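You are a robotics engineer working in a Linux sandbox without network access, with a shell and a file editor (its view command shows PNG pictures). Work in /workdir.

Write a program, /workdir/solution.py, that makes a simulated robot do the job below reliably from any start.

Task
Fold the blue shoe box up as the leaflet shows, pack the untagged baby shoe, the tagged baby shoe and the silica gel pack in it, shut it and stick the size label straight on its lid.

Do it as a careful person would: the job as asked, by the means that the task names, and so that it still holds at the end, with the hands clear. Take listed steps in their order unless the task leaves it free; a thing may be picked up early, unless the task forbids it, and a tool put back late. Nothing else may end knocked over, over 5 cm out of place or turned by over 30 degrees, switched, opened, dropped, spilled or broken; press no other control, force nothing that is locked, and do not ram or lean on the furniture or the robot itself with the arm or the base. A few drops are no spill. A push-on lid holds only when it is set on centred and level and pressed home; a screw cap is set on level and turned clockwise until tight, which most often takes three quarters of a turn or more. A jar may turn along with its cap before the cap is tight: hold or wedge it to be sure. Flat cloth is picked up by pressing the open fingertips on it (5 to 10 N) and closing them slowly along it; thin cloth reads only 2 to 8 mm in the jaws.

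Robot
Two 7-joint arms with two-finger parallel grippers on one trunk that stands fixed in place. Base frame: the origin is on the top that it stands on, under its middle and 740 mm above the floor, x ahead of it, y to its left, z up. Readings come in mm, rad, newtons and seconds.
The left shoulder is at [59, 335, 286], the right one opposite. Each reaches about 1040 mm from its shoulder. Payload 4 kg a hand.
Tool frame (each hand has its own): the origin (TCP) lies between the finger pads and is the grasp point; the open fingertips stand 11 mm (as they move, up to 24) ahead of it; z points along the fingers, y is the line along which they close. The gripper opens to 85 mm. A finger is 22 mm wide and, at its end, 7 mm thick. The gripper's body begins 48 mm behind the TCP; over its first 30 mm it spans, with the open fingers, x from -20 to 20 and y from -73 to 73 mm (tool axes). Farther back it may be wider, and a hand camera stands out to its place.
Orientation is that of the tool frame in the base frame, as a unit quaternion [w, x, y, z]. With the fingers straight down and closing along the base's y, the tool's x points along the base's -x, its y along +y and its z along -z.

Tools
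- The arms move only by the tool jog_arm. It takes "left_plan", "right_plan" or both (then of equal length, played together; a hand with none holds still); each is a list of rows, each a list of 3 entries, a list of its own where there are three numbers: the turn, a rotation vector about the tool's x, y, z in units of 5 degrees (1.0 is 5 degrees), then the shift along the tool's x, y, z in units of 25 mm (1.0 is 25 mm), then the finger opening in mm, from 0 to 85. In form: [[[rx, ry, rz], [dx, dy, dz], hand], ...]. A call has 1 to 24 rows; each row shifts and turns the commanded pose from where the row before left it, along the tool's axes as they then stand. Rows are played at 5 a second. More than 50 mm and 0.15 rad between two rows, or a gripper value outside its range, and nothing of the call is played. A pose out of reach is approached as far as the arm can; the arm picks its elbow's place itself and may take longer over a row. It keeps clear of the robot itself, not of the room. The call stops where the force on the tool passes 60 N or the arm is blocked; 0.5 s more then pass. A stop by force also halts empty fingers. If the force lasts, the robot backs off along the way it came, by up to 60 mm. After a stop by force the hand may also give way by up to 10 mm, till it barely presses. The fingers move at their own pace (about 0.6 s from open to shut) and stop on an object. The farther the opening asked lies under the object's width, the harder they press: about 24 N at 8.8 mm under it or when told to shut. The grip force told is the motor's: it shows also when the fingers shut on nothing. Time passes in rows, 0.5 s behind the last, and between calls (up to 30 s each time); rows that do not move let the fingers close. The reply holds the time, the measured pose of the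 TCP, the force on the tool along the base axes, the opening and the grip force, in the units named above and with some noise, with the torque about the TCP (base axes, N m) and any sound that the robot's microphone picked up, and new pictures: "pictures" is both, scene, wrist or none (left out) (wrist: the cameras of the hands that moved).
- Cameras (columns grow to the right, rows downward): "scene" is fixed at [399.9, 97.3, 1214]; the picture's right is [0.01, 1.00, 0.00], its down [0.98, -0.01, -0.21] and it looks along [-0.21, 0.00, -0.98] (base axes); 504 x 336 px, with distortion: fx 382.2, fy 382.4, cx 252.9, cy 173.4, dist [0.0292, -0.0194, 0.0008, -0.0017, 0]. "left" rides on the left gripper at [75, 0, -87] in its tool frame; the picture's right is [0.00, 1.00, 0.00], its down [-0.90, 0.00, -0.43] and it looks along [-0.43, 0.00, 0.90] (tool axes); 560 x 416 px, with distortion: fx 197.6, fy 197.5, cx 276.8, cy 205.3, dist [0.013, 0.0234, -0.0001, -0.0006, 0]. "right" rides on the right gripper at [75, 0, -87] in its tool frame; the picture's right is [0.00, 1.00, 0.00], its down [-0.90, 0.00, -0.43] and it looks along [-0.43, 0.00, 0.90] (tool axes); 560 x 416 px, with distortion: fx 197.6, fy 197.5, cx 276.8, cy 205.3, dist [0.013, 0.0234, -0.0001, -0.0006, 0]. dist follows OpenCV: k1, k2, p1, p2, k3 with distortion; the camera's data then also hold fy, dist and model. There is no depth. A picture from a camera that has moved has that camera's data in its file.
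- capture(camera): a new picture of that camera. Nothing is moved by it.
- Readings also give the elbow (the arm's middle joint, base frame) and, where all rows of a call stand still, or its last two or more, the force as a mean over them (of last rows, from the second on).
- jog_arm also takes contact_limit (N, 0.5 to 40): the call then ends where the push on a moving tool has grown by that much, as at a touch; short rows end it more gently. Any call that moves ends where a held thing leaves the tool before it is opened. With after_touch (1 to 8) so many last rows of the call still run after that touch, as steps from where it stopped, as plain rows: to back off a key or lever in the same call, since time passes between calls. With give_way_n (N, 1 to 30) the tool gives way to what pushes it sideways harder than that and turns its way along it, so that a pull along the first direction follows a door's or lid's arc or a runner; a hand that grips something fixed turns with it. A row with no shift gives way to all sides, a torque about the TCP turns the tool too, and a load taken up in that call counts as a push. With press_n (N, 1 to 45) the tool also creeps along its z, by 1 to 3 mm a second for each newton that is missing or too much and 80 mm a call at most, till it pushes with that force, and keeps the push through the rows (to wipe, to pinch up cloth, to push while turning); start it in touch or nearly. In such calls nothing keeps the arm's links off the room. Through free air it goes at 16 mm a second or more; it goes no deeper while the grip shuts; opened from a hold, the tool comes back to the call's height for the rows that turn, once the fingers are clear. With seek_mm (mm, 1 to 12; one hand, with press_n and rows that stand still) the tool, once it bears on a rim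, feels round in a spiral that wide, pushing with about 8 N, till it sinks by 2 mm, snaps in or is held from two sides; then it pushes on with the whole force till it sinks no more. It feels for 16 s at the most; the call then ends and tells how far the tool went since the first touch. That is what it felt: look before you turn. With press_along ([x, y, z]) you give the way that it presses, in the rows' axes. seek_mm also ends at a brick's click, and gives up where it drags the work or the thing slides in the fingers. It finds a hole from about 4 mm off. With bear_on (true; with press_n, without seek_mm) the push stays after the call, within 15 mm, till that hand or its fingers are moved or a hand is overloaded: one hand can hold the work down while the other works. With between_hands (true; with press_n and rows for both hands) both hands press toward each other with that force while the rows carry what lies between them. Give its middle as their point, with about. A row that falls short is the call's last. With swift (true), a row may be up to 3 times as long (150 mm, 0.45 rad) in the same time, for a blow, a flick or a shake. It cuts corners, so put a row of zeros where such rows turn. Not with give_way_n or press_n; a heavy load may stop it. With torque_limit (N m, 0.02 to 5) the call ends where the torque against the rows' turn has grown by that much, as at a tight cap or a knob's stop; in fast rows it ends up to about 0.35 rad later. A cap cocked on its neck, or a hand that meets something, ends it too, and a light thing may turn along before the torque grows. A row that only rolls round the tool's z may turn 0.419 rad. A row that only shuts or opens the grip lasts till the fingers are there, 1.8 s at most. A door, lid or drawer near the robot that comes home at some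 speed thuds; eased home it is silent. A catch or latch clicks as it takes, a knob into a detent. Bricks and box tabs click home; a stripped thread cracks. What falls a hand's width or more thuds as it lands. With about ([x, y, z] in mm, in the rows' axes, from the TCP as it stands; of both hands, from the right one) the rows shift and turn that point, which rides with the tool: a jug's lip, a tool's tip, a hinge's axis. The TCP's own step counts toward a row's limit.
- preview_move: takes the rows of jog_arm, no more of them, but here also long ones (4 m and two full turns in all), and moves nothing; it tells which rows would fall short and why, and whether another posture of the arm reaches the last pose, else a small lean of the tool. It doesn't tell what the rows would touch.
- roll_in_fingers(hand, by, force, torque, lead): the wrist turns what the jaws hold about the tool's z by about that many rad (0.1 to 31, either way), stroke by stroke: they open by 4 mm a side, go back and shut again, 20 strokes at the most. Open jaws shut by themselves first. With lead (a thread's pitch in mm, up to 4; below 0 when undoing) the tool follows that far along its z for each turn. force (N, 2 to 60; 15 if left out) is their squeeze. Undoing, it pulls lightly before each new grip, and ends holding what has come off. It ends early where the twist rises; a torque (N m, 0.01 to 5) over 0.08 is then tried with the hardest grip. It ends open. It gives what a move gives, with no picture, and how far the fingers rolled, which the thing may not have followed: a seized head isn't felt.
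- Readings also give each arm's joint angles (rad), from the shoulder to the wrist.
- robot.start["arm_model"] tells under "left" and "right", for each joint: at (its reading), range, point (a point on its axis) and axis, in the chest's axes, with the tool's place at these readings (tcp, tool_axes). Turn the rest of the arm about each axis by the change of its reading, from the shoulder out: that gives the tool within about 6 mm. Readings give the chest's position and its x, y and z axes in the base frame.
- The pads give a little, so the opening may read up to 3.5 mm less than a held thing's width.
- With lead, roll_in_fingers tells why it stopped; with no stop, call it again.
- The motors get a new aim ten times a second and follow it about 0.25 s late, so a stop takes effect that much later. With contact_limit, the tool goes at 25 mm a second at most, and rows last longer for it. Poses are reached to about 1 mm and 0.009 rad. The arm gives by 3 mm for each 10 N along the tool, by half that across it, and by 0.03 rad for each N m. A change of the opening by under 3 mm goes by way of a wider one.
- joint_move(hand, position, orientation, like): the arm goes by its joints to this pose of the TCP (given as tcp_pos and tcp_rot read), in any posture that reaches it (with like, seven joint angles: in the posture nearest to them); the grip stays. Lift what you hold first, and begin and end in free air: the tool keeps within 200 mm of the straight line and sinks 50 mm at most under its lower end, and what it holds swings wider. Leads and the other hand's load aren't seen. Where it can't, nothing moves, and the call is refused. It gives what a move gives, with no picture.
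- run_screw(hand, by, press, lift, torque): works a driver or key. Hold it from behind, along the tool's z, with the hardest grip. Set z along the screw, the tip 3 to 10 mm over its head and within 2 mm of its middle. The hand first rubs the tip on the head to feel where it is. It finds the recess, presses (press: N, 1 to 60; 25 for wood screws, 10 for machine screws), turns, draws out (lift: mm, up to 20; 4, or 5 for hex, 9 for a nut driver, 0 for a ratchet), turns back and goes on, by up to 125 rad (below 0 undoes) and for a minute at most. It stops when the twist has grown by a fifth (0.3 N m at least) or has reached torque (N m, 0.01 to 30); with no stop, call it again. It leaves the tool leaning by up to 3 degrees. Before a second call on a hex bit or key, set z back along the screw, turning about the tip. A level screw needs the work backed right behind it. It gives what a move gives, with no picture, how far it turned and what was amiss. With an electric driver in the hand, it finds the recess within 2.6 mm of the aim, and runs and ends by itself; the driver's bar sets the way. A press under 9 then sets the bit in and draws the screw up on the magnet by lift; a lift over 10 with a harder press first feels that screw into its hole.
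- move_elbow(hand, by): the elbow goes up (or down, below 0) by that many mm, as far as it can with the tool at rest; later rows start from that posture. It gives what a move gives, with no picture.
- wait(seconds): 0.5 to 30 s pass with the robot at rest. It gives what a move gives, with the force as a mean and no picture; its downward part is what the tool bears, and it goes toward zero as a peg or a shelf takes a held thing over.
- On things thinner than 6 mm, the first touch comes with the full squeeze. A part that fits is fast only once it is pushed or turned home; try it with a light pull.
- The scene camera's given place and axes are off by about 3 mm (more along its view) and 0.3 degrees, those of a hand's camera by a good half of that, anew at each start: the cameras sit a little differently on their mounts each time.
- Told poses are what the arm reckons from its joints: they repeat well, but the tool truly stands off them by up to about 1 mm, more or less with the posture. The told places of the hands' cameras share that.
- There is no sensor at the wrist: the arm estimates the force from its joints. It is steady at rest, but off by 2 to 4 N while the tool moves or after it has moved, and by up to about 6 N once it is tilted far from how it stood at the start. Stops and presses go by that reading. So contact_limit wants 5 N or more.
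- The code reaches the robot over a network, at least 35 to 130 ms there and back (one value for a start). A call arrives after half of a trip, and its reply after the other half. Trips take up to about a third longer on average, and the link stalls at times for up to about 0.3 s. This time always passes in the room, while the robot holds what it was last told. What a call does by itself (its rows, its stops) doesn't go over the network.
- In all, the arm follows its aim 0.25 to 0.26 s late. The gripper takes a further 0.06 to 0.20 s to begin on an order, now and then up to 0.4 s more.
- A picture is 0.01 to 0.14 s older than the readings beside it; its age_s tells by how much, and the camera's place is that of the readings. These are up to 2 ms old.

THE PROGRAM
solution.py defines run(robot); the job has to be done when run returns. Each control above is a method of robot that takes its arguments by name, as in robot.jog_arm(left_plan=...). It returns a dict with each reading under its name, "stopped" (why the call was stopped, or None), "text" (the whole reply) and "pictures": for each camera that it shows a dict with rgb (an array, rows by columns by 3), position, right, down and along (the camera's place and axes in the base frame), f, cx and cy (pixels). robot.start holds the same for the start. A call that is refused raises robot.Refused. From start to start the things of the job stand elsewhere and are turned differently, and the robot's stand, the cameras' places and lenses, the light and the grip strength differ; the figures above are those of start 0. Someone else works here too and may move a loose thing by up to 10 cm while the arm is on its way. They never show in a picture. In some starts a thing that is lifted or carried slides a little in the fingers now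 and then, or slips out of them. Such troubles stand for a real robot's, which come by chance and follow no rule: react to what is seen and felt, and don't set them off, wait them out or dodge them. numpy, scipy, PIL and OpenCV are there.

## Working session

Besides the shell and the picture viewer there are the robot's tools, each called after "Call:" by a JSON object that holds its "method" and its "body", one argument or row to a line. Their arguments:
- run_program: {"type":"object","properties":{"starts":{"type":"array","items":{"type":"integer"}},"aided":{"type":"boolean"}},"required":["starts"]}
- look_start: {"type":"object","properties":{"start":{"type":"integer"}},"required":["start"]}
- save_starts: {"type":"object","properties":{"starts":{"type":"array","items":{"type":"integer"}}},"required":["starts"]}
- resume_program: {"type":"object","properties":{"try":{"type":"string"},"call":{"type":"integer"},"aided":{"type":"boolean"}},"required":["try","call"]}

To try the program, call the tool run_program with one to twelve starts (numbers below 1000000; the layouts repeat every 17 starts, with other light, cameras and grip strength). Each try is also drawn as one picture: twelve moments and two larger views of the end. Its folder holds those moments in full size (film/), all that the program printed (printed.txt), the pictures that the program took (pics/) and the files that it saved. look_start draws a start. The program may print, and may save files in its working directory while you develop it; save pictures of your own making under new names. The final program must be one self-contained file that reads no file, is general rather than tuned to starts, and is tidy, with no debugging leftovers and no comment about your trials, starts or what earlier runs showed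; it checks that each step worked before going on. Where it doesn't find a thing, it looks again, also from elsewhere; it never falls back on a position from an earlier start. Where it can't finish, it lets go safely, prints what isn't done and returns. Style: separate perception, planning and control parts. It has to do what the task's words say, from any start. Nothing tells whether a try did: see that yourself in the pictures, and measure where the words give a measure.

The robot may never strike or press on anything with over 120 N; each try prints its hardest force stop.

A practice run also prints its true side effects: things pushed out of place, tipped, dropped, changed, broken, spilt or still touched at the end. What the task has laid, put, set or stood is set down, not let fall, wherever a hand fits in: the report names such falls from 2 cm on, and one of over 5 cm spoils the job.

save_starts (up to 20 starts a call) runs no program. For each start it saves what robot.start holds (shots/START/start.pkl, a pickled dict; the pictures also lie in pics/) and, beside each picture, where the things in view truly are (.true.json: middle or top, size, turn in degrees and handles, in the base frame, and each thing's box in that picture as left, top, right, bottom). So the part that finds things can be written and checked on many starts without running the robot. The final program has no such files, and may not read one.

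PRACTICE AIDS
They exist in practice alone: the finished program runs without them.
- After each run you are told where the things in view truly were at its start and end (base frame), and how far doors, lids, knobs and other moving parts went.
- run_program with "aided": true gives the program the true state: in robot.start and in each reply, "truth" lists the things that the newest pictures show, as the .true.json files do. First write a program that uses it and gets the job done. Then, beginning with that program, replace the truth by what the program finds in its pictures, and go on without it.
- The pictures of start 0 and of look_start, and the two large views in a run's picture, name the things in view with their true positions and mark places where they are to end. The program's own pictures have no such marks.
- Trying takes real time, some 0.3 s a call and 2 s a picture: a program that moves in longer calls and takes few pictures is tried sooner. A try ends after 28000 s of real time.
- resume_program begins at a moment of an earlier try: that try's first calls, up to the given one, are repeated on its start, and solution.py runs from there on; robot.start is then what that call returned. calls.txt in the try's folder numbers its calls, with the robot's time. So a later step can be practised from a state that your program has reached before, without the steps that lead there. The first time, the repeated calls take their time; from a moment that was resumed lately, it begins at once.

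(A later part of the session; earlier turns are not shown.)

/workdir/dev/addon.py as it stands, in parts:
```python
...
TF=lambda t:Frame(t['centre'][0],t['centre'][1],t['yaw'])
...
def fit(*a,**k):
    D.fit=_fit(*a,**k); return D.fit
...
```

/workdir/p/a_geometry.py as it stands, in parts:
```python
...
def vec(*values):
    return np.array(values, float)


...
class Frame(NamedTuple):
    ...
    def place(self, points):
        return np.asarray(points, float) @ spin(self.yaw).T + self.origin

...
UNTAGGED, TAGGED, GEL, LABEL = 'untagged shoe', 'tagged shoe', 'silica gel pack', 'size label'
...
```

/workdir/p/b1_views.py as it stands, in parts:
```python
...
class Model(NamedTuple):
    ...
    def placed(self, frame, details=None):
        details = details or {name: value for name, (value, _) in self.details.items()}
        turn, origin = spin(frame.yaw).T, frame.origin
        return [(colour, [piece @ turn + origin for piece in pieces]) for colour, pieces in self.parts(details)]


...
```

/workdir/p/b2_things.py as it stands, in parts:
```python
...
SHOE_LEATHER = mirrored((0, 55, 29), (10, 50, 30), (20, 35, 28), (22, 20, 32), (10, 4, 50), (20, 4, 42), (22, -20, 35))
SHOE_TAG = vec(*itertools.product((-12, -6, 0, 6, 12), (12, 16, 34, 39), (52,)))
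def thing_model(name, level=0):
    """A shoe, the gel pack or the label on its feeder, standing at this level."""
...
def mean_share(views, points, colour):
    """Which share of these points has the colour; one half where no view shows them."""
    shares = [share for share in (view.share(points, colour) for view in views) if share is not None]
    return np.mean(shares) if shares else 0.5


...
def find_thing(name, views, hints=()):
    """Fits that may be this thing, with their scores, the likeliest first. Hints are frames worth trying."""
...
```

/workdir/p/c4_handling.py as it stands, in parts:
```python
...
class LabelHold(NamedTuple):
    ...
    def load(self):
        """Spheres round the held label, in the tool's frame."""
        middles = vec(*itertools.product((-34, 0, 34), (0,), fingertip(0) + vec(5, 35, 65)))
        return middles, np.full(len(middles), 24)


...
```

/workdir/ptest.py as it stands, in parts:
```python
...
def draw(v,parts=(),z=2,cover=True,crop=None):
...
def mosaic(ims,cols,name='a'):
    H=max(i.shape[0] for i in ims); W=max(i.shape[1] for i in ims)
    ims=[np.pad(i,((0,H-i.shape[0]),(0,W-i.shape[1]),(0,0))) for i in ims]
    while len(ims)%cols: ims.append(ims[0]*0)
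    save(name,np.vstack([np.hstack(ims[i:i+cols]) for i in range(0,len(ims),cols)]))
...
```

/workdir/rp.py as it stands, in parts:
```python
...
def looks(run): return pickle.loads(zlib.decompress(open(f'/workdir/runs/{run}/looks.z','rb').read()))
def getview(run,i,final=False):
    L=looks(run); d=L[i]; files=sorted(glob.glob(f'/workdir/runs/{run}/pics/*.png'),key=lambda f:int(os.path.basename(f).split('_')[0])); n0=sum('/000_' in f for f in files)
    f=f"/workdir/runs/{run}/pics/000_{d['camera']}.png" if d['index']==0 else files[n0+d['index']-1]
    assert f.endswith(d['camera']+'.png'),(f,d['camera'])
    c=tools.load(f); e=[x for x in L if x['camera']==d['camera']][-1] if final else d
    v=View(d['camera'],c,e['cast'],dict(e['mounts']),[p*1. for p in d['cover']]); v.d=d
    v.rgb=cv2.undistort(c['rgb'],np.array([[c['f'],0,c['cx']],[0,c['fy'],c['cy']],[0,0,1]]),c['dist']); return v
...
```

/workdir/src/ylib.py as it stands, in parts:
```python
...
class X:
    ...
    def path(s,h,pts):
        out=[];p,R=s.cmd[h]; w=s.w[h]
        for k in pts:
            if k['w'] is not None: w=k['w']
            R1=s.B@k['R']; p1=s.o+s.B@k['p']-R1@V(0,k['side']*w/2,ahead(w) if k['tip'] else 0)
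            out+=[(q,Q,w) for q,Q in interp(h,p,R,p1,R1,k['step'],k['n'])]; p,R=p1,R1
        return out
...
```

View /workdir/v/a.png

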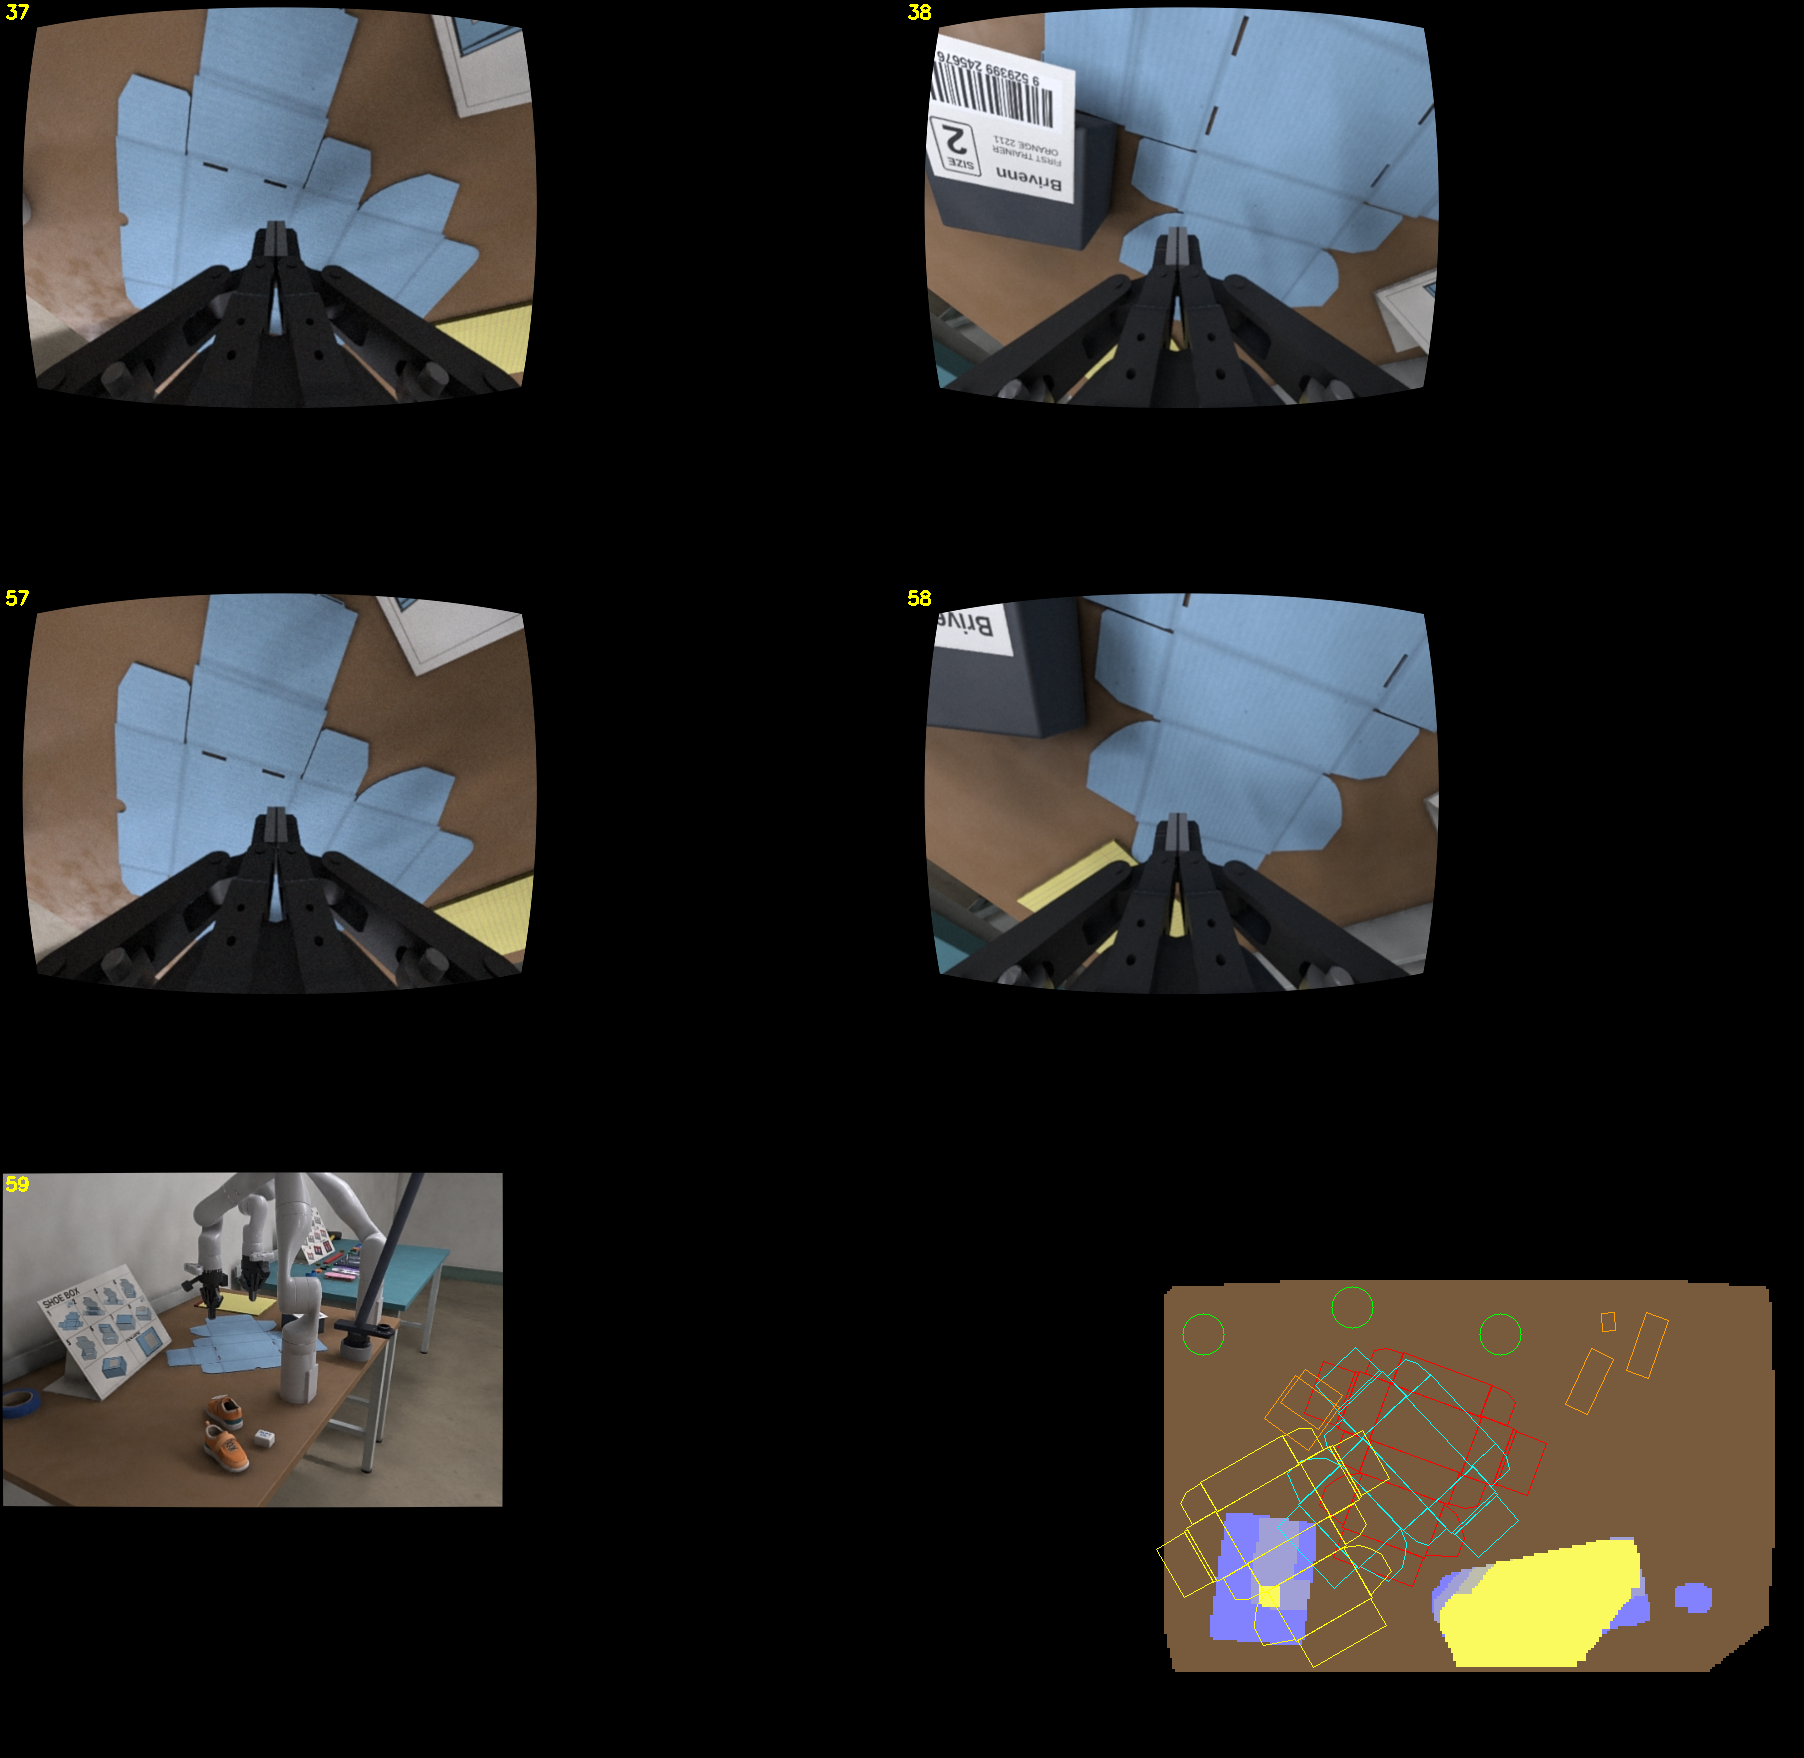

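```bash
cd /workdir && cat p/c2_scripts.py; python3 - <<'E'
import pickle,glob
s=pickle.load(open(sorted(glob.glob('/workdir/shots/*/start.pkl'))[0],'rb'))
for h in ('left','right'):
    m=s['arm_model'][h]
    print(h, m if not isinstance(m,dict) else {k:v for k,v in m.items()})
E
```

```text
# ======================================================================================
# Planning: the moves that fold the box
#
# All are given in the box's frame, for a working hand on its +u side and a holding hand that comes
# from the other side; `on_side` mirrors them.
# ======================================================================================

OUT, IN = 0, 180                            # azimuths on the working hand's side
UPRIGHT = down(FRONT)
WALL_MIDDLE = 104.5                         # u of a finished side wall


def on_side(side, way):
    return way if side > 0 else way._replace(p=way.p * (-1, 1, 1), R=way.R * np.outer((-1, 1, 1), (1, -1, 1)))


class Script(NamedTuple):
    """Named runs of waypoints for the two hands, and the edge that the working hand lifts first."""
    work: dict
    hold: dict = {}
    edge: object = None

    def ways(self):
        """All waypoints of the working hand and of the holding hand."""
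        return sum(self.work.values(), self.edge.ways() if self.edge else []), sum(self.hold.values(), [])


class Crease:
    """Places measured outward from a crease; the jaws close across it.

    A flat panel is lifted by pushing the outer finger against its free edge and swinging it up by
    friction. It springs back part of the way, which leaves room for the finger to run under it.
    """

    def __init__(self, point, azimuth, length, camera):
        self.point, self.azimuth, self.length, self.R = vec(*point, 0), azimuth, length, down(camera)
        self.out = spin(azimuth)[:, 0]
        self.outer = 1 if self.R[:, 1] @ self.out > 0 else -1

    def finger(self, out, z, tilt, width=55, which=1, **pace):
        """The tip of the outer finger (which = 1) or the inner one (-1) at this place."""
        return tips_at(self.point + self.out * out + (0, 0, z), lean(self.azimuth, tilt) @ self.R, width,
                       which * self.outer, **pace)

    def jaws(self, out, z, width, tilt=0, **pace):
        return tcp_at(self.point + self.out * out + (0, 0, z), lean(self.azimuth, tilt) @ self.R, width, **pace)

    def above(self):
        return self.finger(self.length + 9, 120, 6)

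    def at_edge(self, out, z, level, **pace):
        """The deeper the outer finger reaches, the more the hand leans, so that the inner one clears the card."""
        return self.finger(out, z, 5 - 1.5 * level, **pace)

    def beside(self, level=0):
        return [self.at_edge(self.length + 9, 15, level), self.at_edge(self.length + 9, level, level, step=6)]

    def against(self, out, level):
        return self.at_edge(out, level, level, step=5)

    def arc(self, edge, squeeze, level=0):
        """Swing up the edge that was felt at `edge`, pressed in by `squeeze`."""
        angles = (1.5, 3.5, 6, 10, 15, 21, 28, 35, 42, 50, 58)[:11 if self.length > 76 else 10]
        radii = self.length - np.interp(angles, [0, 12, 40, 70], [squeeze, squeeze + 1.5, squeeze + 1.5, 5])
        ways = [self.at_edge(edge - self.length + radius * cos(angle), radius * sin(angle) + level + 0.7, level)
                for angle, radius in zip(angles, radii)]
        off, angle = self.length + 16, angles[-1] - 5
        return ways + [self.finger(off * cos(angle), off * sin(angle), 10), self.finger(self.length + 9, 45, 20)]

    def ramp(self):
        """Run the outer finger under the lifted panel and stand it up between the jaws."""
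        scale = self.length / 75
        return [self.finger(self.length + 1, 6, 20, step=20), self.finger(self.length - 11, 7, 20),
                self.finger(43.5 * scale, 25 * scale, 20, step=12), self.finger(23.5 * scale, 38 * scale, 15, step=15),
                self.finger(9.5, 42 * scale, 5)]

    def ways(self):
        return [self.above()] + self.beside() + self.arc(self.length, 5)


def tip_corner(R):
    """How far the lowest corner of the shut fingertips lies under their middle."""
    return 11 * abs(R[2, 0]) + 7 * abs(R[2, 1])


def pressing(point, R, depth=3):
    """Shut fingertips that come down on the flat card, and leave it again."""
    over, near = tips_at((*point, 110), R, 0), tips_at((*point, 14), R, 0)
    return {'start': [over], 'press': [near, tips_at((*point, -depth), R, 0, step=6)],
            'leave': [near.paced(8), over]}


def wall_grip(z, width, v=-5, **pace):
    return tcp_at((min(WALL_MIDDLE, 109.8 - width / 2), v, z), UPRIGHT, width, **pace)


def front_wall_script():
    """The wall is folded far over and held there, so that it springs back to about upright."""
    wall = Crease((80, -66.5), FRONT, 75, OUT)

    def over(angle):
        return wall.finger(60 * cos(angle) + 1.5 * sin(angle), 1.5 + 60 * sin(angle) - 1.5 * cos(angle), 0)

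    return Script({'fold': [wall.finger(83, 45, 20), *wall.ramp(), wall.finger(-10, 58, 0, step=15),
                            *map(over, (110, 120, 130, 136, 142, 148, 154))],
                   'leave': [*map(over, (140, 125, 110, 95)), wall.jaws(0, 64, 40, rows=2), wall.jaws(0, 125, 40)]},
                  pressing((-22, 20), lean(IN, 15) @ lean(BACK, 6) @ UPRIGHT, depth=5),
                  Crease((45, -66.5), FRONT, 75, OUT))


def back_wall_script():
    """The wall is raised by its ear, which the hand then keeps to hold the box."""
    ear = Crease((105, 97), OUT, 63, BACK)

    def held(wall, fold, rise=0):
        turn = lean(FRONT, wall) @ lean(OUT, 90 - fold)
        return tips_at(vec(105, 66.5, 1.5 + rise) + turn @ (0, 6, 36), turn @ lean(BACK, 50) @ down(BACK), 0)

    loose = held(88, 55, 3).opened(24)
    return Script({'pinch': [*ear.ramp(), ear.jaws(0, 56, 20, rows=2), held(0, 90).opened(20, 1), held(0, 90).opened(0)],
                   'raise': [*(held(wall, 90) for wall in (3, 7, 12, 18, 25, 33, 41, 48)),
                             *map(held, (55, 62, 68, 74, 79, 85, 90), (85, 78, 71, 64, 58, 55, 55))],
                   'bear': [held(90, 55, -9).paced(4)],
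                   'leave': [held(88, 55, 3).paced(4), *(held(88, fold, 3) for fold in (75, 100, 80, 60)),
                             loose, loose.drawn_back(110), tips_at((200, -20, 130), lean(OUT, 15) @ UPRIGHT, 0)]},
                  pressing((-50, 28), lean(FRONT, 15) @ UPRIGHT), ear)


def ears_script(back_ear_out):
    """Both ears of a side are pushed far in, so that they stay across the end of the floor."""
    def tips(u, v, z, out, forward, **pace):
        return tips_at((u, v, z), lean(FRONT, forward) @ lean(OUT, out) @ UPRIGHT, 0, **pace)

    def behind_ear(angle, z=16, radius=42, gap=15):
        return tips(105 + radius * cos(angle) + gap * sin(angle), -67.5 + radius * sin(angle) - gap * cos(angle), z,
                    25, -8 * max(0, angle - 60) / 90)

    def astride(u, v, width, z=46, **pace):
        """The jaws astride the front wall, the outer finger at (u, v)."""
        return Crease((u, 0), FRONT, 0, OUT).finger(-v, z, 0, width, **pace)

    if back_ear_out:
        behind = [(200, 0, 110, 30, 0), (195, 45, 40, 47, 0), (195, 92, 24, 47, 0), (158, 90, 22, 47, 0),
                  (157, 70, 22, 47, 0), (155, 50, 22, 47, 0), (148, 32, 22, 45, 8), (132, 20, 24, 35, 14),
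                  (112, 16, 28, 25, 18), (90, 20, 32, 20, 22)]
    else:
        behind = [(190, 5, 110, 15, 20), (170, 38, 26, 15, 20), (150, 30, 24, 15, 20), (132, 20, 24, 15, 20),
                  (112, 16, 28, 15, 20), (90, 20, 32, 15, 22)]
    return Script({
        'start': [tips(*behind[0])],
        'back': [*(tips(*place) for place in behind[1:]), tips(74, 32, 36, 15, 24), tips(66, 44, 38, 15, 25),
                 tips(65, 47, 38, 15, 25, rows=5), tips(80, 15, 45, 15, 22), tips(90, 0, 95, 15, 15),
                 tips(170, -70, 120, 20, 0), behind_ear(-40, 110, 50, 30)],
        'front': [behind_ear(-40, 16, 50, 30), *map(behind_ear, (*range(-30, 121, 15), 105, 90, 75, 60)),
                  behind_ear(60, 100, gap=28), astride(165, -84, 58, 110)],
        'squeeze': [astride(165, -84, 58), astride(108, -84, 58, step=12), astride(106, -68.5, 45, rows=2),
                    astride(72, -68.5, 45, step=12), astride(72, -68.5, 30), astride(72, -68.5, 16, rows=4)],
        'leave': [astride(72, -68.5, 30), astride(72, -68.5, 45, rows=2), astride(104, -68.5, 45, step=12),
                  astride(130, -78, 54, step=12), astride(134, -78, 54, 120)]})


def side_wall_script():
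    """The side panel is raised by its inner wall, which is then rolled in over the ears and squeezed flat."""
    inner, middle = Crease((186.5, -5), OUT, 79, FRONT), Crease((0, -5), OUT, 0, FRONT)

    def carried(angle, width=0, **pace):
        tilt, grip = 10 * (angle - 20) / 68, 56 - 3 * (angle - 20) / 68
        return middle.jaws(108 + 81.8 * cos(angle + 1) - grip * sin(tilt), 1.5 + 81.8 * sin(angle + 1) + grip * cos(tilt),
                           width, -tilt, **pace)

    def pushing(u, z, tilt, width, **pace):
        return middle.finger(u, z, tilt, width, which=-1, **pace)

    return Script({
        'pinch': [inner.finger(80, 6, 20, step=20), inner.finger(67, 7, 20), inner.finger(45, 30, 20, step=12),
                  inner.finger(22, 52, 15, step=15), inner.finger(3, 62, 5), carried(20, 20, rows=2), carried(20, rows=3)],
        'raise': [*map(carried, (28, 36, 45, 54, 63, 72, 80, 86, 89, 89, 89))],
        'let go': [carried(89, 40, rows=2), inner.jaws(-60, 135, 60), inner.jaws(-30, 130, 60), inner.jaws(0, 120, 60),
                   inner.jaws(10, 175, 60), inner.jaws(70, 170, 0, 15)],
        'tip in': [pushing(235, 95, 15, 0), pushing(175, 95, 15, 0, step=20), pushing(135, 105, 15, 0, step=15),
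                   pushing(105, 110, 12, 0, step=15), pushing(84, 104, 8, 0, step=12), pushing(70, 92, 0, 0, step=12),
                   pushing(66, 82, -8, 0, rows=3)],
        'straddle': [*(pushing(66, 82, -8, width) for width in range(6, 73, 6)), pushing(66, 80, 0, 72),
                     pushing(66, 78, 8, 72)],
        'roll': [pushing(*place) for place in ((66, 78, 12, 62), (66, 77, 12, 53), (66, 76, 12, 45), (66, 72, 10, 44),
                                               (66, 66, 8, 44), (67, 60, 6, 43))],
        'flatten': [pushing(*place) for place in ((69, 54, 4, 41), (72, 48, 2, 38), (76, 43, 0, 34), (80, 39, 0, 30),
                                                  (85, 36, 0, 25), (90, 34, 0, 20), (95, 33, 0, 15))]},
        edge=Crease((186.5, 20), OUT, 79, FRONT))


def latch_press(width, depth):
    """With the jaws set to this width, press the wall's top down with the palm, and come up again."""
    return [wall_grip(36, 13.5, rows=2), wall_grip(36, width, rows=3), wall_grip(depth, width, step=8),
            wall_grip(depth, width, rows=2), wall_grip(36, width, rows=2)]


LID_CREASE = vec(0, 66.5 + 75.5 * cos(85), 1.5 + 75.5 * sin(85))     # with the back wall at 85 degrees
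LID_OPEN = -5                               # the lid's lean toward the front, from the vertical


def flap_script():
    """The lid's flap is pinched at its corner and folded far over."""
    def held(fold, width=0, **pace):
        turn = lean(FRONT, LID_OPEN + fold)
        corner = LID_CREASE + lean(FRONT, LID_OPEN) @ (0, 0, 129) + turn @ (60, 0, 36)
        return tips_at(corner, turn @ lean(OUT, 45) @ down(OUT), 0, **pace)._replace(width=width)

    def wall(z, width, **pace):
        return tips_at((-WALL_MIDDLE, -25 - (z - 45) * 0.36, z), lean(FRONT, 20) @ UPRIGHT, width, **pace)

    return Script({'start': [held(0, 50).drawn_back(90)], 'pinch': [held(0, 50, step=20), held(0, rows=3)],
                   'fold': [*map(held, (*range(8, 105, 8), *[108] * 6))],
                   'leave': [*map(held, (96, 84, 72, 60)), held(58, 30, rows=3), held(58, 30).drawn_back(80)]},
                  {'start': [wall(120, 30)], 'pinch': [wall(45, 30, step=20), wall(45, 0, rows=3)],
                   'leave': [wall(45, 30, rows=3), wall(120, 30)]})


def wing_script():
    """A wing is folded in and carries the lid forward until it dips inside the side wall."""
    def held(lid, fold, width=0, **pace):
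        tip = lean(FRONT, lid)
        turn = tip @ spin(-fold)
        return tips_at(LID_CREASE + tip @ (97, 0, 0) + turn @ (54, 0, 72), turn @ lean(OUT, 22) @ down(OUT), 0,
                       **pace)._replace(width=width)

    loose = held(40, 92, 20, rows=3)
    aside = loose.drawn_back(55).shifted((70, 0, 30))
    return Script({'start': [held(LID_OPEN, 0, 40).drawn_back(70)],
                   'pinch': [held(LID_OPEN, 0, 40, step=20), held(LID_OPEN, 0, rows=4)],
                   'fold': [held(LID_OPEN, fold) for fold in (*range(7, 92, 7), 97, 97)],
                   'lower': [held(lid, np.interp(lid, [30, 42], [96, 92])) for lid in (3, 10, 17, 24, 30, 35, 40)],
                   'leave': [loose, loose.drawn_back(45), aside._replace(R=lean(FRONT, 40) @ spin(-92) @ lean(OUT, 5) @ down(OUT))],
                   'away': [tips_at((230, -90, 220), lean(FRONT, 20) @ UPRIGHT, 85)]})


def lid_script():
    """One finger on the lid and one on the flap fold the flap under; the lid is lowered so and pushed shut."""
    def astride(lid, fold, width=None, tilt=None, **pace):
        crease = Crease((20, 0), BACK, 0, OUT)
        _, v, z = LID_CREASE + lean(FRONT, lid) @ (0, 1.5, 129 - 47)
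        return crease.finger(v, z, 90 - lid - fold / 2 if tilt is None else -tilt,
                             94 * cos(fold / 2) + 3 * sin(fold / 2) if width is None else width, **pace)

    def on_lid(z, **pace):
        return tips_at((0, -45, z), UPRIGHT, 85, **pace)

    return Script({'start': [tips_at((170, -40, 290), lean(FRONT, 10) @ down(-20), 85), astride(41, 57, 85).drawn_back(70)],
                   'take': [astride(41, 57, 85).drawn_back(1, step=15)],
                   'fold': [*(astride(42, fold) for fold in (62, 68, 75, 82, 90)),
                            *(astride(44, fold) for fold in (98, 106, 113, 120, 125, 125))],
                   'lower': [astride(lid, 125) for lid in (48, 52, 55, 58, 61)],
                   'push': [astride(62, 0, 60, 28, rows=2), astride(64, 0, 75, 24, rows=2), astride(66, 0, 85, 20, rows=2),
                            *(astride(lid, 0, 85, 16) for lid in (70, 75, 80, 84, 88, 90, 92, 92))],
                   'leave': [astride(90, 0, 85, 16).drawn_back(60), on_lid(140)],
                   'press': [on_lid(84), on_lid(72, step=4), on_lid(72, rows=8), on_lid(100, step=10), on_lid(160)]})
left {'at': [-0.17418, 0.31538, 0.49602, 1.40726, -0.14905, 1.45648, -2.47505], 'range': [[-3.05433, 3.05433], [-2.19911, 2.19911], [-3.05433, 3.05433], [0.03491, 2.53073], [-3.05433, 3.05433], [-2.04204, 2.04204], [-3.05433, 3.05433]], 'point': [[60.0, 330.0, -128.3], [59.1, 335.3, 0.0], [122.2, 352.9, 200.0], [190.3, 359.2, 399.1], [356.9, 482.2, 374.3], [439.7, 547.1, 362.2], [439.7, 547.0, 194.8]], 'axis': [[0.0, 0.0, -1.0], [-0.1733, 0.9849, 0.0], [0.3055, 0.0538, 0.9507], [-0.5981, 0.7877, 0.1476], [0.7808, 0.6143, -0.1143], [-0.6183, 0.7859, 0.0001], [-0.0003, -0.0002, -1.0]], 'slides': [False, False, False, False, False, False, False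], 'tcp': [439.7, 546.9, 52.7], 'tool_axes': [[-1.0, -0.0001, 0.0003], [-0.0001, 1.0, -0.0002], [-0.0003, -0.0002, -1.0]]}
right {'at': [0.86743, 0.403, 0.02775, 1.22871, -0.01065, 1.51146, 2.30017], 'range': [[-3.05433, 3.05433], [-2.19911, 2.19911], [-3.05433, 3.05433], [0.03491, 2.53073], [-3.05433, 3.05433], [-2.04204, 2.04204], [-3.05433, 3.05433]], 'point': [[60.0, -330.0, -128.3], [64.1, -333.5, 0.0], [122.3, -274.7, 193.6], [170.9, -207.5, 387.0], [304.9, -48.2, 374.3], [375.2, 30.7, 367.9], [375.0, 30.7, 200.4]], 'axis': [[0.0, 0.0, 1.0], [-0.7626, 0.6468, 0.0], [-0.2537, -0.2991, -0.9199], [-0.7458, 0.6661, -0.0109], [-0.6654, -0.744, 0.0607], [-0.7454, 0.6666, -0.0002], [0.0007, 0.0011, 1.0]], 'slides': [False, False, False, False, False, False, False], 'tcp': [374.9, 30.5, 58.4], 'tool_axes': [[-1.0, 0.0004, 0.0007], [0.0004, 1.0, -0.0011], [-0.0007, -0.0011, -1.0]]}
```

```bash
cd /workdir && cat p/b1_views.py p/b2_things.py
```

```text
# ======================================================================================
# Perception: pictures and model fitting
# ======================================================================================

CARD_WARMTH = -0.35                         # log(red / blue) of the card where white reads 0
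NEAR = 15                                   # nothing nearer to a camera than this is drawn


def brick(x, y, z):
    """The corners of the block between these three pairs of limits."""
    return vec(*itertools.product(x, y, z))


def capsule(one, two, radius):
    ball = vec(*(corner for corner in itertools.product((-1, 0, 1), repeat=3) if any(corner)))
    ball *= radius / norm(ball)[:, None]
    return np.vstack([one + ball, two + ball])


def hand_shape(way):
    """Convex pieces that cover a gripper."""
    half, tip = way.width / 2, fingertip(way.width)
    pieces = [brick((-38, 38), (-38, 38), (-130, -72)), brick((-18, 18), (-30, 30), (-75, -54))]
    for s in (1, -1):
        pieces += [brick((-12.5, 12.5), (s * (half - 1), s * (half + 9)), (tip - 42, tip + 1)),
                   np.vstack([brick((-15, 15), (s * half, s * (half + 16)), (tip - 32, tip - 32)),
                              brick((-20, 20), (s * (half - 3), s * (half + 28)), (tip - 52, tip - 60)),
                              brick((-20, 20), (s * 4, s * 46), (-78, -78))])]
    return [piece @ way.R.T + way.p for piece in pieces]


def robot_shape(arms, camera):
    """Convex pieces that cover the robot as it stands, for this camera."""
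    pieces = [capsule(*rod) for rod in STAND_RODS]
    pieces += [capsule(vec(0, 0, 0), vec(0, 0, 100), 45), brick((-100, 62), (-25, 25), (90, 108))]
    for hand in HANDS:
        way, elbow = arms.measured(hand, np.clip(arms.width(hand), 0, 85)), vec(*arms.reading[hand + '_elbow'])
        wrist = way.drawn_back(WRIST_TO_TCP).p
        pieces += hand_shape(way) + [capsule(wrist, elbow, 68), capsule(elbow, SHOULDER[hand], 72)]
        if hand != camera:
            pieces += [capsule(way.drawn_back(135).p, wrist, 56)]
            pieces += [block @ way.R.T + way.p for block in (brick((-64, 112), (-26, 26), (-128, -72)),
                                                             brick((20, 88), (-52, 52), (-185, -125)))]
    return pieces


class View:
    """An undistorted picture, its colour classes, and the pixels that the robot does not cover."""

    def __init__(self, camera, picture, cast, mounts, cover):
        self.camera, self.mounts = camera, mounts
        self.position = vec(*picture['position'])
        self.axes = vec(picture['right'], picture['down'], picture['along'])
        self.focal, self.centre = vec(picture['f'], picture['fy']), vec(picture['cx'], picture['cy'])
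        lens = np.array([[self.focal[0], 0, self.centre[0]], [0, self.focal[1], self.centre[1]], [0, 0, 1]])
        rgb = cv2.undistort(np.float32(picture['rgb']) + 4, lens, vec(*picture['dist']))
        self.size = rgb.shape[:2]
        self.open = ndimage.binary_erosion(rgb.min(2) > 3.9, iterations=2) & ~self.paint(cover)
        red, green, blue = np.log(np.maximum(cv2.GaussianBlur(rgb, (0, 0), 0.7), 4)).transpose(2, 0, 1)
        self.warmth, self.light, self.plain = red - blue, (red + green + blue) / 3, green - (red + blue) / 2 < 0.12
        self.colour = self.classes(cast)

    def classes(self, cast):
        """For each colour a picture that is positive inside its class and negative outside."""
        warmth = self.warmth - cast
        wood = (warmth > 0.34) & (warmth < 0.74) & (self.light > 3.4) & self.plain
        table = wood & self.open
        table_warmth, table_light = np.median([warmth[table], self.light[table]], 1) if table.sum() > 500 else (0.5, 4.6)
        light = self.light - table_light
        pale = np.minimum(table_warmth - 0.2 - warmth, warmth + 0.2) / 0.15
        orange, dark = (warmth - table_warmth - 0.22) / 0.3, np.minimum((-0.4 - light) / 0.6, (0.65 - warmth) / 0.2)
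        shoe = np.max([orange + 0.2, np.minimum(pale, (warmth + 0.12) / 0.15), (-1.1 - light) / 0.5], 0)
        return {'wood': np.float32(wood) - 0.5, 'orange': orange, 'dark': dark,
                'card': np.minimum((-0.17 - warmth) / 0.25, np.where(self.plain, 2 * (light + 0.8), -0.5)),
                'shoe': ndimage.grey_closing(shoe, 5), 'pale': ndimage.grey_closing(pale, 5),
                'white': np.minimum(np.minimum(0.25 - warmth, warmth + 0.2) / 0.15, (light - 0.05) / 0.3),
                'grey': np.minimum(np.minimum(0.2 - warmth, warmth + 0.25) / 0.15, (0.05 - light) / 0.3)}

    def without(self, pieces):
        """The same view with these pieces covered too."""
        view = copy.copy(self)
        view.open = self.open & ~self.paint(pieces)
        return view

    def local(self, points, mount=None):
        """Points in the camera's frame; a mount is a small shift (mm) and turn (degrees) of the camera."""
        mount = self.mounts.get(self.camera, np.zeros(6)) if mount is None else mount
        points = (points - self.position) @ self.axes.T - mount[:3]
        return points + np.cross(points, np.radians(mount[3:]))

    def pixels(self, local):
        return np.where(local[..., 2:] >= NEAR - 1, local[..., :2] / np.maximum(local[..., 2:], 1), 1e3) \
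            * self.focal + self.centre

    def project(self, points, mount=None):
        return self.pixels(self.local(points, mount))

    def paint(self, pieces):
        """The pixels that these convex pieces cover."""
        image = np.zeros(self.size, np.uint8)
        ends = np.cumsum([len(piece) for piece in pieces])
        for local in np.split(self.local(np.vstack(pieces)), ends[:-1]) if pieces else ():
            if local[:, 2].min() < NEAR:
                ahead, behind = local[local[:, 2] > NEAR], local[local[:, 2] <= NEAR][:, None]
                cuts = ahead + (behind - ahead) * (NEAR - ahead[:, 2:]) / (behind - ahead)[..., 2:]
                local = np.vstack([ahead, cuts.reshape(-1, 3)])
            if len(local):
                cv2.fillConvexPoly(image, cv2.convexHull(np.int32(self.pixels(local) * 8)), 1, shift=3)
        return image > 0

    def sample(self, image, pixels):
        return ndimage.map_coordinates(np.float32(image), [pixels[..., 1], pixels[..., 0]], order=1)

    def sees(self, pixels):
        return self.sample(self.open, pixels) > 0.99

    def agreement(self, pieces, colour):
        """The number of pixels of this colour that the pieces cover, less those of other colours."""
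        return np.clip(self.colour[colour][self.paint(pieces) & self.open] * 4, -1, 1).sum()

    def share(self, points, colour):
        """Which share of these points has the colour, or None if they are hidden."""
        pixels = self.project(points)
        seen = self.sees(pixels)
        return (self.sample(self.colour[colour], pixels[seen]) > 0).mean() if seen.mean() > 0.6 else None

    def outline(self, pieces, colour, reach):
        """Probe the outline of the pieces for the colour's edge, up to `reach` pixels to either side.

        Each probe lies between two corners. Returns their numbers, the share of the way between them,
        the outline's normal, the pixel of the edge, and whether an edge was found.
        """
        probes, first = [np.zeros((0, 5))], 0
        for piece in pieces:
            local = self.local(piece)
            if local[:, 2].min() > NEAR:
                corners = self.pixels(local)
                hull = cv2.convexHull(np.float32(corners), returnPoints=False)[:, 0]
                for a, b in zip(hull, np.roll(hull, -1)):
                    along = corners[b] - corners[a]
                    count = min(80, round(norm(along) / 3))
                    probes += [[first + a, first + b, (i + 0.5) / count, along[1] / norm(along),
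                                -along[0] / norm(along)] for i in range(count)]
            first += len(piece)
        probes = np.vstack(probes)
        a, b, share, normal = probes[:, 0].astype(int), probes[:, 1].astype(int), probes[:, 2:3], probes[:, 3:]
        corners = np.vstack(pieces)
        middle = self.project(corners[a] * (1 - share) + corners[b] * share)
        keep = (self.sample(self.paint(pieces), middle + 2.5 * normal) < 0.01) \
            & self.sees(middle - 3 * normal) & self.sees(middle + 3 * normal)
        a, b, share, normal, middle = a[keep], b[keep], share[keep], normal[keep], middle[keep]

        steps = np.arange(-reach - 2, reach + 2.1, 0.5)
        profile = self.sample(np.clip(self.colour[colour], -1.5, 1.5), middle[:, None] + normal[:, None] * steps[:, None])
        inside, outside, offsets = profile[:, :-8], profile[:, 8:], steps[4:-4]
        drop = np.where((inside > 0) & (outside < 0), inside - outside, 0) / (1 + (offsets / reach) ** 2)
        best = drop.argmax(1)
        window = best[:, None] + np.arange(9)
        slope = np.maximum(-np.diff(np.take_along_axis(profile, window, 1)), 1e-6) ** 2
        offset = (slope * (steps[window[:, 1:]] - 0.25)).sum(1) / slope.sum(1)
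        return a, b, share, normal, middle + normal * offset[:, None], drop.max(1) > 0.2


class Eyes:
    """Takes pictures, and keeps what has been learnt of each camera: its colour cast and how it is mounted."""

    def __init__(self, arms):
        self.arms, self.casts, self.mounts = arms, {}, {}

    def view(self, camera, picture=None):
        picture = picture or self.arms.picture(camera)
        return View(camera, picture, self.casts.get(camera, 0), self.mounts, robot_shape(self.arms, camera))

    def views(self, cameras):
        return [self.view(camera) for camera in cameras]

    def balance(self, views):
        """Take each camera's colour cast from the commonest blue in its views, which is the card's."""
        for camera in {view.camera for view in views}:
            blues = np.concatenate([view.warmth[view.open & view.plain & (view.warmth < -0.15) & (view.light > 4.7)]
                                    for view in views if view.camera == camera])
            if len(blues) > 1000:
                counts, warmths = np.histogram(blues, np.arange(-0.7, -0.14, 0.01))
                self.casts[camera] = warmths[ndimage.gaussian_filter1d(counts * 1., 1.5).argmax()] + 0.005 - CARD_WARMTH
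        for view in views:
            view.colour = view.classes(self.casts.get(view.camera, 0))


class Model(NamedTuple):
    """How a thing looks: `parts(details)` lists (colour, convex pieces) in the thing's own frame."""
    parts: object
    details: dict = {}                      # name: (expected value, spread)

    def placed(self, frame, details=None):
        details = details or {name: value for name, (value, _) in self.details.items()}
        turn, origin = spin(frame.yaw).T, frame.origin
        return [(colour, [piece @ turn + origin for piece in pieces]) for colour, pieces in self.parts(details)]


class Fit(NamedTuple):
    frame: Frame
    details: dict
    quality: float                          # the share of the visible outline that lies on an edge
    support: int                            # the number of probes that do


def align(views, model, seeds, step):
    """A few frames near the seeds at which the model covers most pixels of its colours, the best first."""
    parts = model.placed(BASE)

    def score(frame):
        turn = spin(frame.yaw).T
        return sum(view.agreement([piece @ turn + frame.origin for piece in pieces], colour)
                   for colour, pieces in parts for view in views)

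    radius = max(norm(piece[:, :2]).max() for piece in parts[0][1])
    best = [(score(seed), seed) for seed in seeds]
    for size, kept in zip(step / 2 ** np.arange(3), (4, 3, 3)):
        moves = np.vstack([np.eye(3), -np.eye(3)]) * (size, size, math.degrees(1.5 * size / radius))
        ranked, best = sorted(best, reverse=True), []
        for entry in ranked:
            if len(best) < kept and all(abs(wrap(entry[1].yaw - frame.yaw)) > 20 or norm(entry[1].origin - frame.origin) > 4 * step
                                        for _, frame in best):
                best.append(entry)
        for i in range(len(best)):
            for _ in range(8):
                top = max((score(frame), frame) for frame in (Frame(*(best[i][1] + move)) for move in moves))
                if top[0] <= best[i][0]:
                    break
                best[i] = top
    return [frame for _, frame in sorted(best, reverse=True)]


def fit(views, model, frame, calibrate=(), slack=30):
    """Move the model until its outlines lie on the pictures' edges; also corrects the named cameras' mounts."""
    names, mounts = list(model.details), views[0].mounts
    unknowns = [*zip(frame, (slack, slack, slack / 2)), *model.details.values(),
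                *[(0, spread) for spread in (1.5, 1.5, 1.5, 0.17, 0.17, 0.17)] * len(calibrate),
                (0, 0.4)]                   # last: how far blur moves all edges outward, in pixels
    expected, spread = vec(*unknowns).T
    state = expected.copy()

    def unpack(state):
        details = dict(zip(names, state[3:]))
        return model.placed(Frame(*state[:3]), details), dict(zip(calibrate, state[3 + len(names):-1].reshape(-1, 6)))

    def misses(state, probes):
        parts, trial = unpack(state)
        corners = [np.vstack(pieces) for _, pieces in parts]
        return state[-1] + np.concatenate([
            ((view.project(corners[i][a] * (1 - share) + corners[i][b] * share, trial.get(view.camera)) - edge)
             * normal).sum(1) for view, i, (a, b, share, normal, edge, _) in probes])

    for reach, tolerance in ((8, 3), (5, 2), (3, 1.2), (3, 1.2)):
        probes = [(view, i, view.outline(pieces, colour, reach))
                  for i, (colour, pieces) in enumerate(unpack(state)[0]) for view in views]
        found = np.concatenate([probe[5] for _, _, probe in probes])
        miss = misses(state, probes)
        slopes = np.column_stack([misses(state + nudge, probes) - miss for nudge in np.eye(len(state)) * 0.01]) / 0.01
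        change = np.zeros(len(state))
        for _ in range(5):
            weight = found / (1 + ((miss + slopes @ change) / tolerance) ** 2) / 1.5 ** 2
            change = np.linalg.solve((slopes.T * weight) @ slopes + np.diag(spread ** -2.),
                                     (expected - state) / spread ** 2 - slopes.T @ (weight * miss))
        state += change
        mounts.update(unpack(state)[1])
    good = found & (np.abs(miss + slopes @ change) < 1.6)
    return Fit(Frame(state[0], state[1], wrap(state[2])), dict(zip(names, state[3:])),
               good.sum() / max(len(good), 1), good.sum())


CELL = 6
GRID_X, GRID_Y = np.arange(-300, 1000, CELL), np.arange(-1000, 1000, CELL)


def from_above(views, colour, height):
    """For each cell of a level plane: in how many views it is seen, and in how many it has the colour."""
    points = np.stack(np.broadcast_arrays(GRID_X[:, None], GRID_Y, float(height)), -1)
    seen, coloured = np.zeros((2, *points.shape[:2]))
    for view in views:
        pixels = view.project(points)
        visible = view.sees(pixels)
        seen += visible
        coloured += visible & (view.sample(view.colour[colour], pixels) > 0)
    return seen, coloured


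def patches(views, colour, height, areas, gap=1):
    """The middles of the colour's patches at this height whose area (mm2) lies between the two."""
    seen, coloured = from_above(views, colour, height)
    labels, count = ndimage.label(ndimage.binary_fill_holes(ndimage.binary_closing(coloured > 0.45 * seen, np.ones((gap, gap)))))
    cells = [np.nonzero(labels == label) for label in np.nonzero(np.bincount(labels.ravel()) * CELL ** 2 > areas[0])[0][1:]]
    return [vec(GRID_X[i].mean(), GRID_Y[j].mean()) for i, j in sorted(cells, key=lambda cell: -len(cell[0]))
            if len(i) * CELL ** 2 < areas[1]]

# ======================================================================================
# Perception: the things of the job
# ======================================================================================

def box_model(folds, loose=None):
    """The box with these crease angles; `loose` tells how far some of them may be off."""
    def parts(details):
        angles = {**folds, **details}
        under, over = panel_outlines(angles, 0), panel_outlines(angles, CARD)
        return [('card', [np.vstack([under[name], over[name]]) for name in PANELS])]

    return Model(parts, {name: (folds.get(name, 0), spread) for name, spread in (loose or {}).items()})


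def mirrored(*points):
    return vec(*((s * x, y, z) for x, y, z in points for s in (1, -1)))


SHOE_FRONT = mirrored((6, 67, 4), (15, 64, 5), (22, 57, 4), (27, 44, 3), (28, 26, 2), (25, 3, 4), (9, 56, 29), (21, 46, 25),
                      (24, 14, 39), (25, 0, 41), (14, 15, 49))
SHOE_BACK = mirrored((25, 9, 3), (23, -31, 2), (21, -49, 2), (10, -59, 4), (18, -3, 50), (20, -13, 48), (20, -38, 45),
                     (15, -49, 51), (8, -54, 54))
SHOE_OPENING = mirrored((7, -9, 56), (13, -15, 51), (14, -31, 44), (12, -43, 49), (6, -48, 54))
SHOE_LEATHER = mirrored((0, 55, 29), (10, 50, 30), (20, 35, 28), (22, 20, 32), (10, 4, 50), (20, 4, 42), (22, -20, 35))
SHOE_TAG = vec(*itertools.product((-12, -6, 0, 6, 12), (12, 16, 34, 39), (52,)))


def thing_model(name, level=0):
    """A shoe, the gel pack or the label on its feeder, standing at this level."""
    if name == GEL:
        parts = [('pale', [np.vstack([brick((-20, 20), (-12, 12), (2, 23)), brick((-17, 17), (-15, 15), (2, 23))])])]
    elif name == LABEL:
        parts = [('white', [brick((-51, 51), (-46, 46), (LABEL_HEIGHT,))]),
                 ('grey', [brick((-57, 57), (46, 95), (LABEL_HEIGHT,))])]
    else:
        parts = [('shoe', [SHOE_FRONT, SHOE_BACK]), ('dark', [SHOE_OPENING])]
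    return Model(lambda _: [(colour, [piece + (0, 0, level) for piece in pieces]) for colour, pieces in parts])


def lid_label_model(level):
    return Model(lambda _: [('white', [brick((-51, 51), (-46, 46), (level,))])])


def held_label_model(fingertips, slope, grip):
    """The label hanging at about this slope from the fingertips, which pinch it `grip` inside its edge."""
    def parts(details):
        flat = Frame(details['x'], details['y'], details['yaw']).place(brick((-51, 51), (-46, 46), (0,))) + (0, 46 - grip, 0)
        return [('white', [fingertips + flat @ lean(BACK, details['slope']).T])]

    return Model(parts, {'x': (0, 8), 'y': (0, 6), 'yaw': (0, 10), 'slope': (slope, 10)})


def mean_share(views, points, colour):
    """Which share of these points has the colour; one half where no view shows them."""
    shares = [share for share in (view.share(points, colour) for view in views) if share is not None]
    return np.mean(shares) if shares else 0.5


def locate(views, model, seeds, step):
    """The model's best fit near any of these frames."""
    return max((fit(views, model, frame, slack=12) for frame in align(views, model, seeds, step)),
               key=lambda found: found.quality * found.support)


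def turned_round(places, step, turn=360):
    return [Frame(x, y, yaw) for x, y in places for yaw in range(0, turn, step)]


def find_blank(views):
    fits = [locate(views, box_model({}), [seed.frame(Frame(0, -55, 0)) for seed in turned_round([middle], 15)], 24)
            for middle in patches(views, 'card', CARD, (25000, 200000), 3)[:2]]
    return max((found for found in fits if found.quality > 0.45), key=lambda found: found.support, default=None)


def score_thing(name, found, views):
    """How surely, from 0 to 1, a fit is this thing."""
    if name == GEL:
        ring = vec(*((36 * cos(angle), 32 * sin(angle), 0) for angle in range(0, 360, 15)))
        free = max(view.share(found.frame.place(ring), 'pale') is not None
                   and 1 - view.share(found.frame.place(ring), 'pale') for view in views)
        return found.quality * min(1, found.support / 25) * min(1, free / 0.6)
    outline = min(1, found.quality / 0.65) * min(1, found.support / 40)
    if name == LABEL:
        feeder_top = vec(*itertools.product(range(-45, 46, 15), (58, 70, 82), (LABEL_HEIGHT,)))
        return outline * min(1, mean_share(views, found.frame.place(feeder_top), 'grey') / 0.7)
    tag = mean_share(views, found.frame.place(SHOE_TAG), 'white')
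    leather = mean_share(views, found.frame.place(SHOE_LEATHER), 'orange')
    return outline * min(1, 0.2 + leather / 0.15) * np.interp(tag, (0.15, 0.75), (0.4, 1) if name == TAGGED else (1, 0.25))


def find_thing(name, views, hints=()):
    """Fits that may be this thing, with their scores, the likeliest first. Hints are frames worth trying."""
    if name == GEL:
        seeds, step = [turned_round([middle], 30, 180) for middle in patches(views, 'white', 20, (300, 4000), 2)[:8]], 6
    elif name == LABEL:
        seeds, step = [turned_round([middle], 15) for middle in patches(views, 'white', LABEL_HEIGHT, (2500, 16000))[:5]], 12
    else:
        shifts = list(itertools.product((-30, 0, 30), repeat=2))
        seeds, step = [turned_round(middle + vec(*shifts), 30) for middle in patches(views, 'orange', 30, (400, 24000), 3)[:4]], 10
    fits = [locate(views, thing_model(name), group, step) for group in seeds + [[hint] for hint in hints]]
    return sorted(((found, score_thing(name, found, views)) for found in fits), key=lambda entry: -entry[1] * entry[0].quality ** 0.1)


def likeliest_fold(views, frame, folds, crease, angles):
    """That one of the angles at which the crease makes the box look most like the views."""
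    def agreement(angle):
        pieces = box_model({**folds, crease: angle}).placed(frame)[0][1]
        return sum(view.agreement(pieces, 'card') for view in views) - 3 * abs(angle - folds.get(crease, 0))

    return max(angles, key=agreement)


def thing_shape(name, frame):
    """Convex pieces that cover a thing generously."""
    return [frame.place(brick(*zip(-vec(*size) / 2 - 10, vec(*size) / 2 + 10)) + middle) for middle, size in thing_blocks(name)]


class TableMap:
    """Where the table top is, and what stands on it besides the known things."""
    LAYERS = ((0, 40), (40, 90), (90, 150), (150, 210), (210, 285))

    def __init__(self, views, known):
        seen, card = from_above(views, 'card', 0)
        blank = card > 0.5 * seen
        views = [view.without(known) for view in views]
        seen, wood = from_above(views, 'wood', 0)
        bare = ndimage.binary_opening(wood > 0.5 * seen, np.ones((5, 5)))
        labels, _ = ndimage.label(ndimage.binary_dilation(bare | blank, iterations=10))
        sizes = np.bincount(labels[bare], minlength=1)
        i, j = np.nonzero(bare & (sizes[np.minimum(labels, len(sizes) - 1)] > 0.2 * sizes.max()))
        if len(i) < 100:
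            raise Trouble('the table was not seen')
        self.edges = ConvexHull(np.column_stack([GRID_X[i], GRID_Y[j]])).equations
        cells = np.stack(np.broadcast_arrays(GRID_X[:, None], GRID_Y), -1)
        solid = (seen > 0) & (self.inside(cells) > 15)
        self.gaps = []
        for low, _ in self.LAYERS:
            solid = ndimage.binary_opening(solid & (from_above(views, 'wood', low)[1] == 0), np.ones((7, 7)))
            self.gaps.append(ndimage.distance_transform_edt(~solid) * CELL if solid.any() else np.full(solid.shape, 1e3))

    def inside(self, points):
        """How far the points lie inside the table's edge."""
        return -(points[..., :2] @ self.edges[:, :2].T + self.edges[:, 2]).max(-1)

    def to_clutter(self, points):
        i, j = (np.clip(np.round((points[:, axis] - grid[0]) / CELL), 0, len(grid) - 1).astype(int)
                for axis, grid in enumerate((GRID_X, GRID_Y)))
        return np.min([np.hypot(gap[i, j], np.maximum(0, points[:, 2] - high))
                       for gap, (_, high) in zip(self.gaps, self.LAYERS)], 0)
```

```bash
cd /workdir && cat > /tmp/t.py <<'E'
import sys; sys.path.insert(0,"/workdir")
from rp import *
run='059_start8'; L=looks(run)
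ims=[]
for i in (12,16):
    v=getview(run,i); T=TF(v.d['truth']['tagged baby shoe'])
    r=find_thing(TAGGED,[v],[T])
    print([(vec(*f.frame).round(),round(f.quality,2),f.support,round(s,2)) for f,s in r])
    f=fit([v],thing_model(TAGGED),T,slack=5); print(f.quality,f.support,mean_share([v],T.place(SHOE_TAG),'white'),mean_share([v],T.place(SHOE_LEATHER),'orange'))
    ims.append(draw(v,thing_model(TAGGED).placed(T),z=1.5 and 2,crop=(36,-191,30,560)))
ims+= [draw(getview(run,i),z=1) for i in (14,18)]
mosaic(ims,2)
E
python3 /tmp/t.py
```

```text
[(array([  36., -193.,  135.]), np.float64(0.88), np.int64(100), np.float64(0.75)), (array([  36., -193.,  135.]), np.float64(0.88), np.int64(100), np.float64(0.75))]
0.8771929824561403 100 0.5 0.35714285714285715
[(array([  37., -192.,  135.]), np.float64(0.86), np.int64(102), np.float64(0.65)), (array([  37., -192.,  135.]), np.float64(0.86), np.int64(102), np.float64(0.65)), (array([ 295., -234., -169.]), np.float64(0.79), np.int64(93), np.float64(0.4))]
0.864406779661017 102 0.5 0.42857142857142855
```

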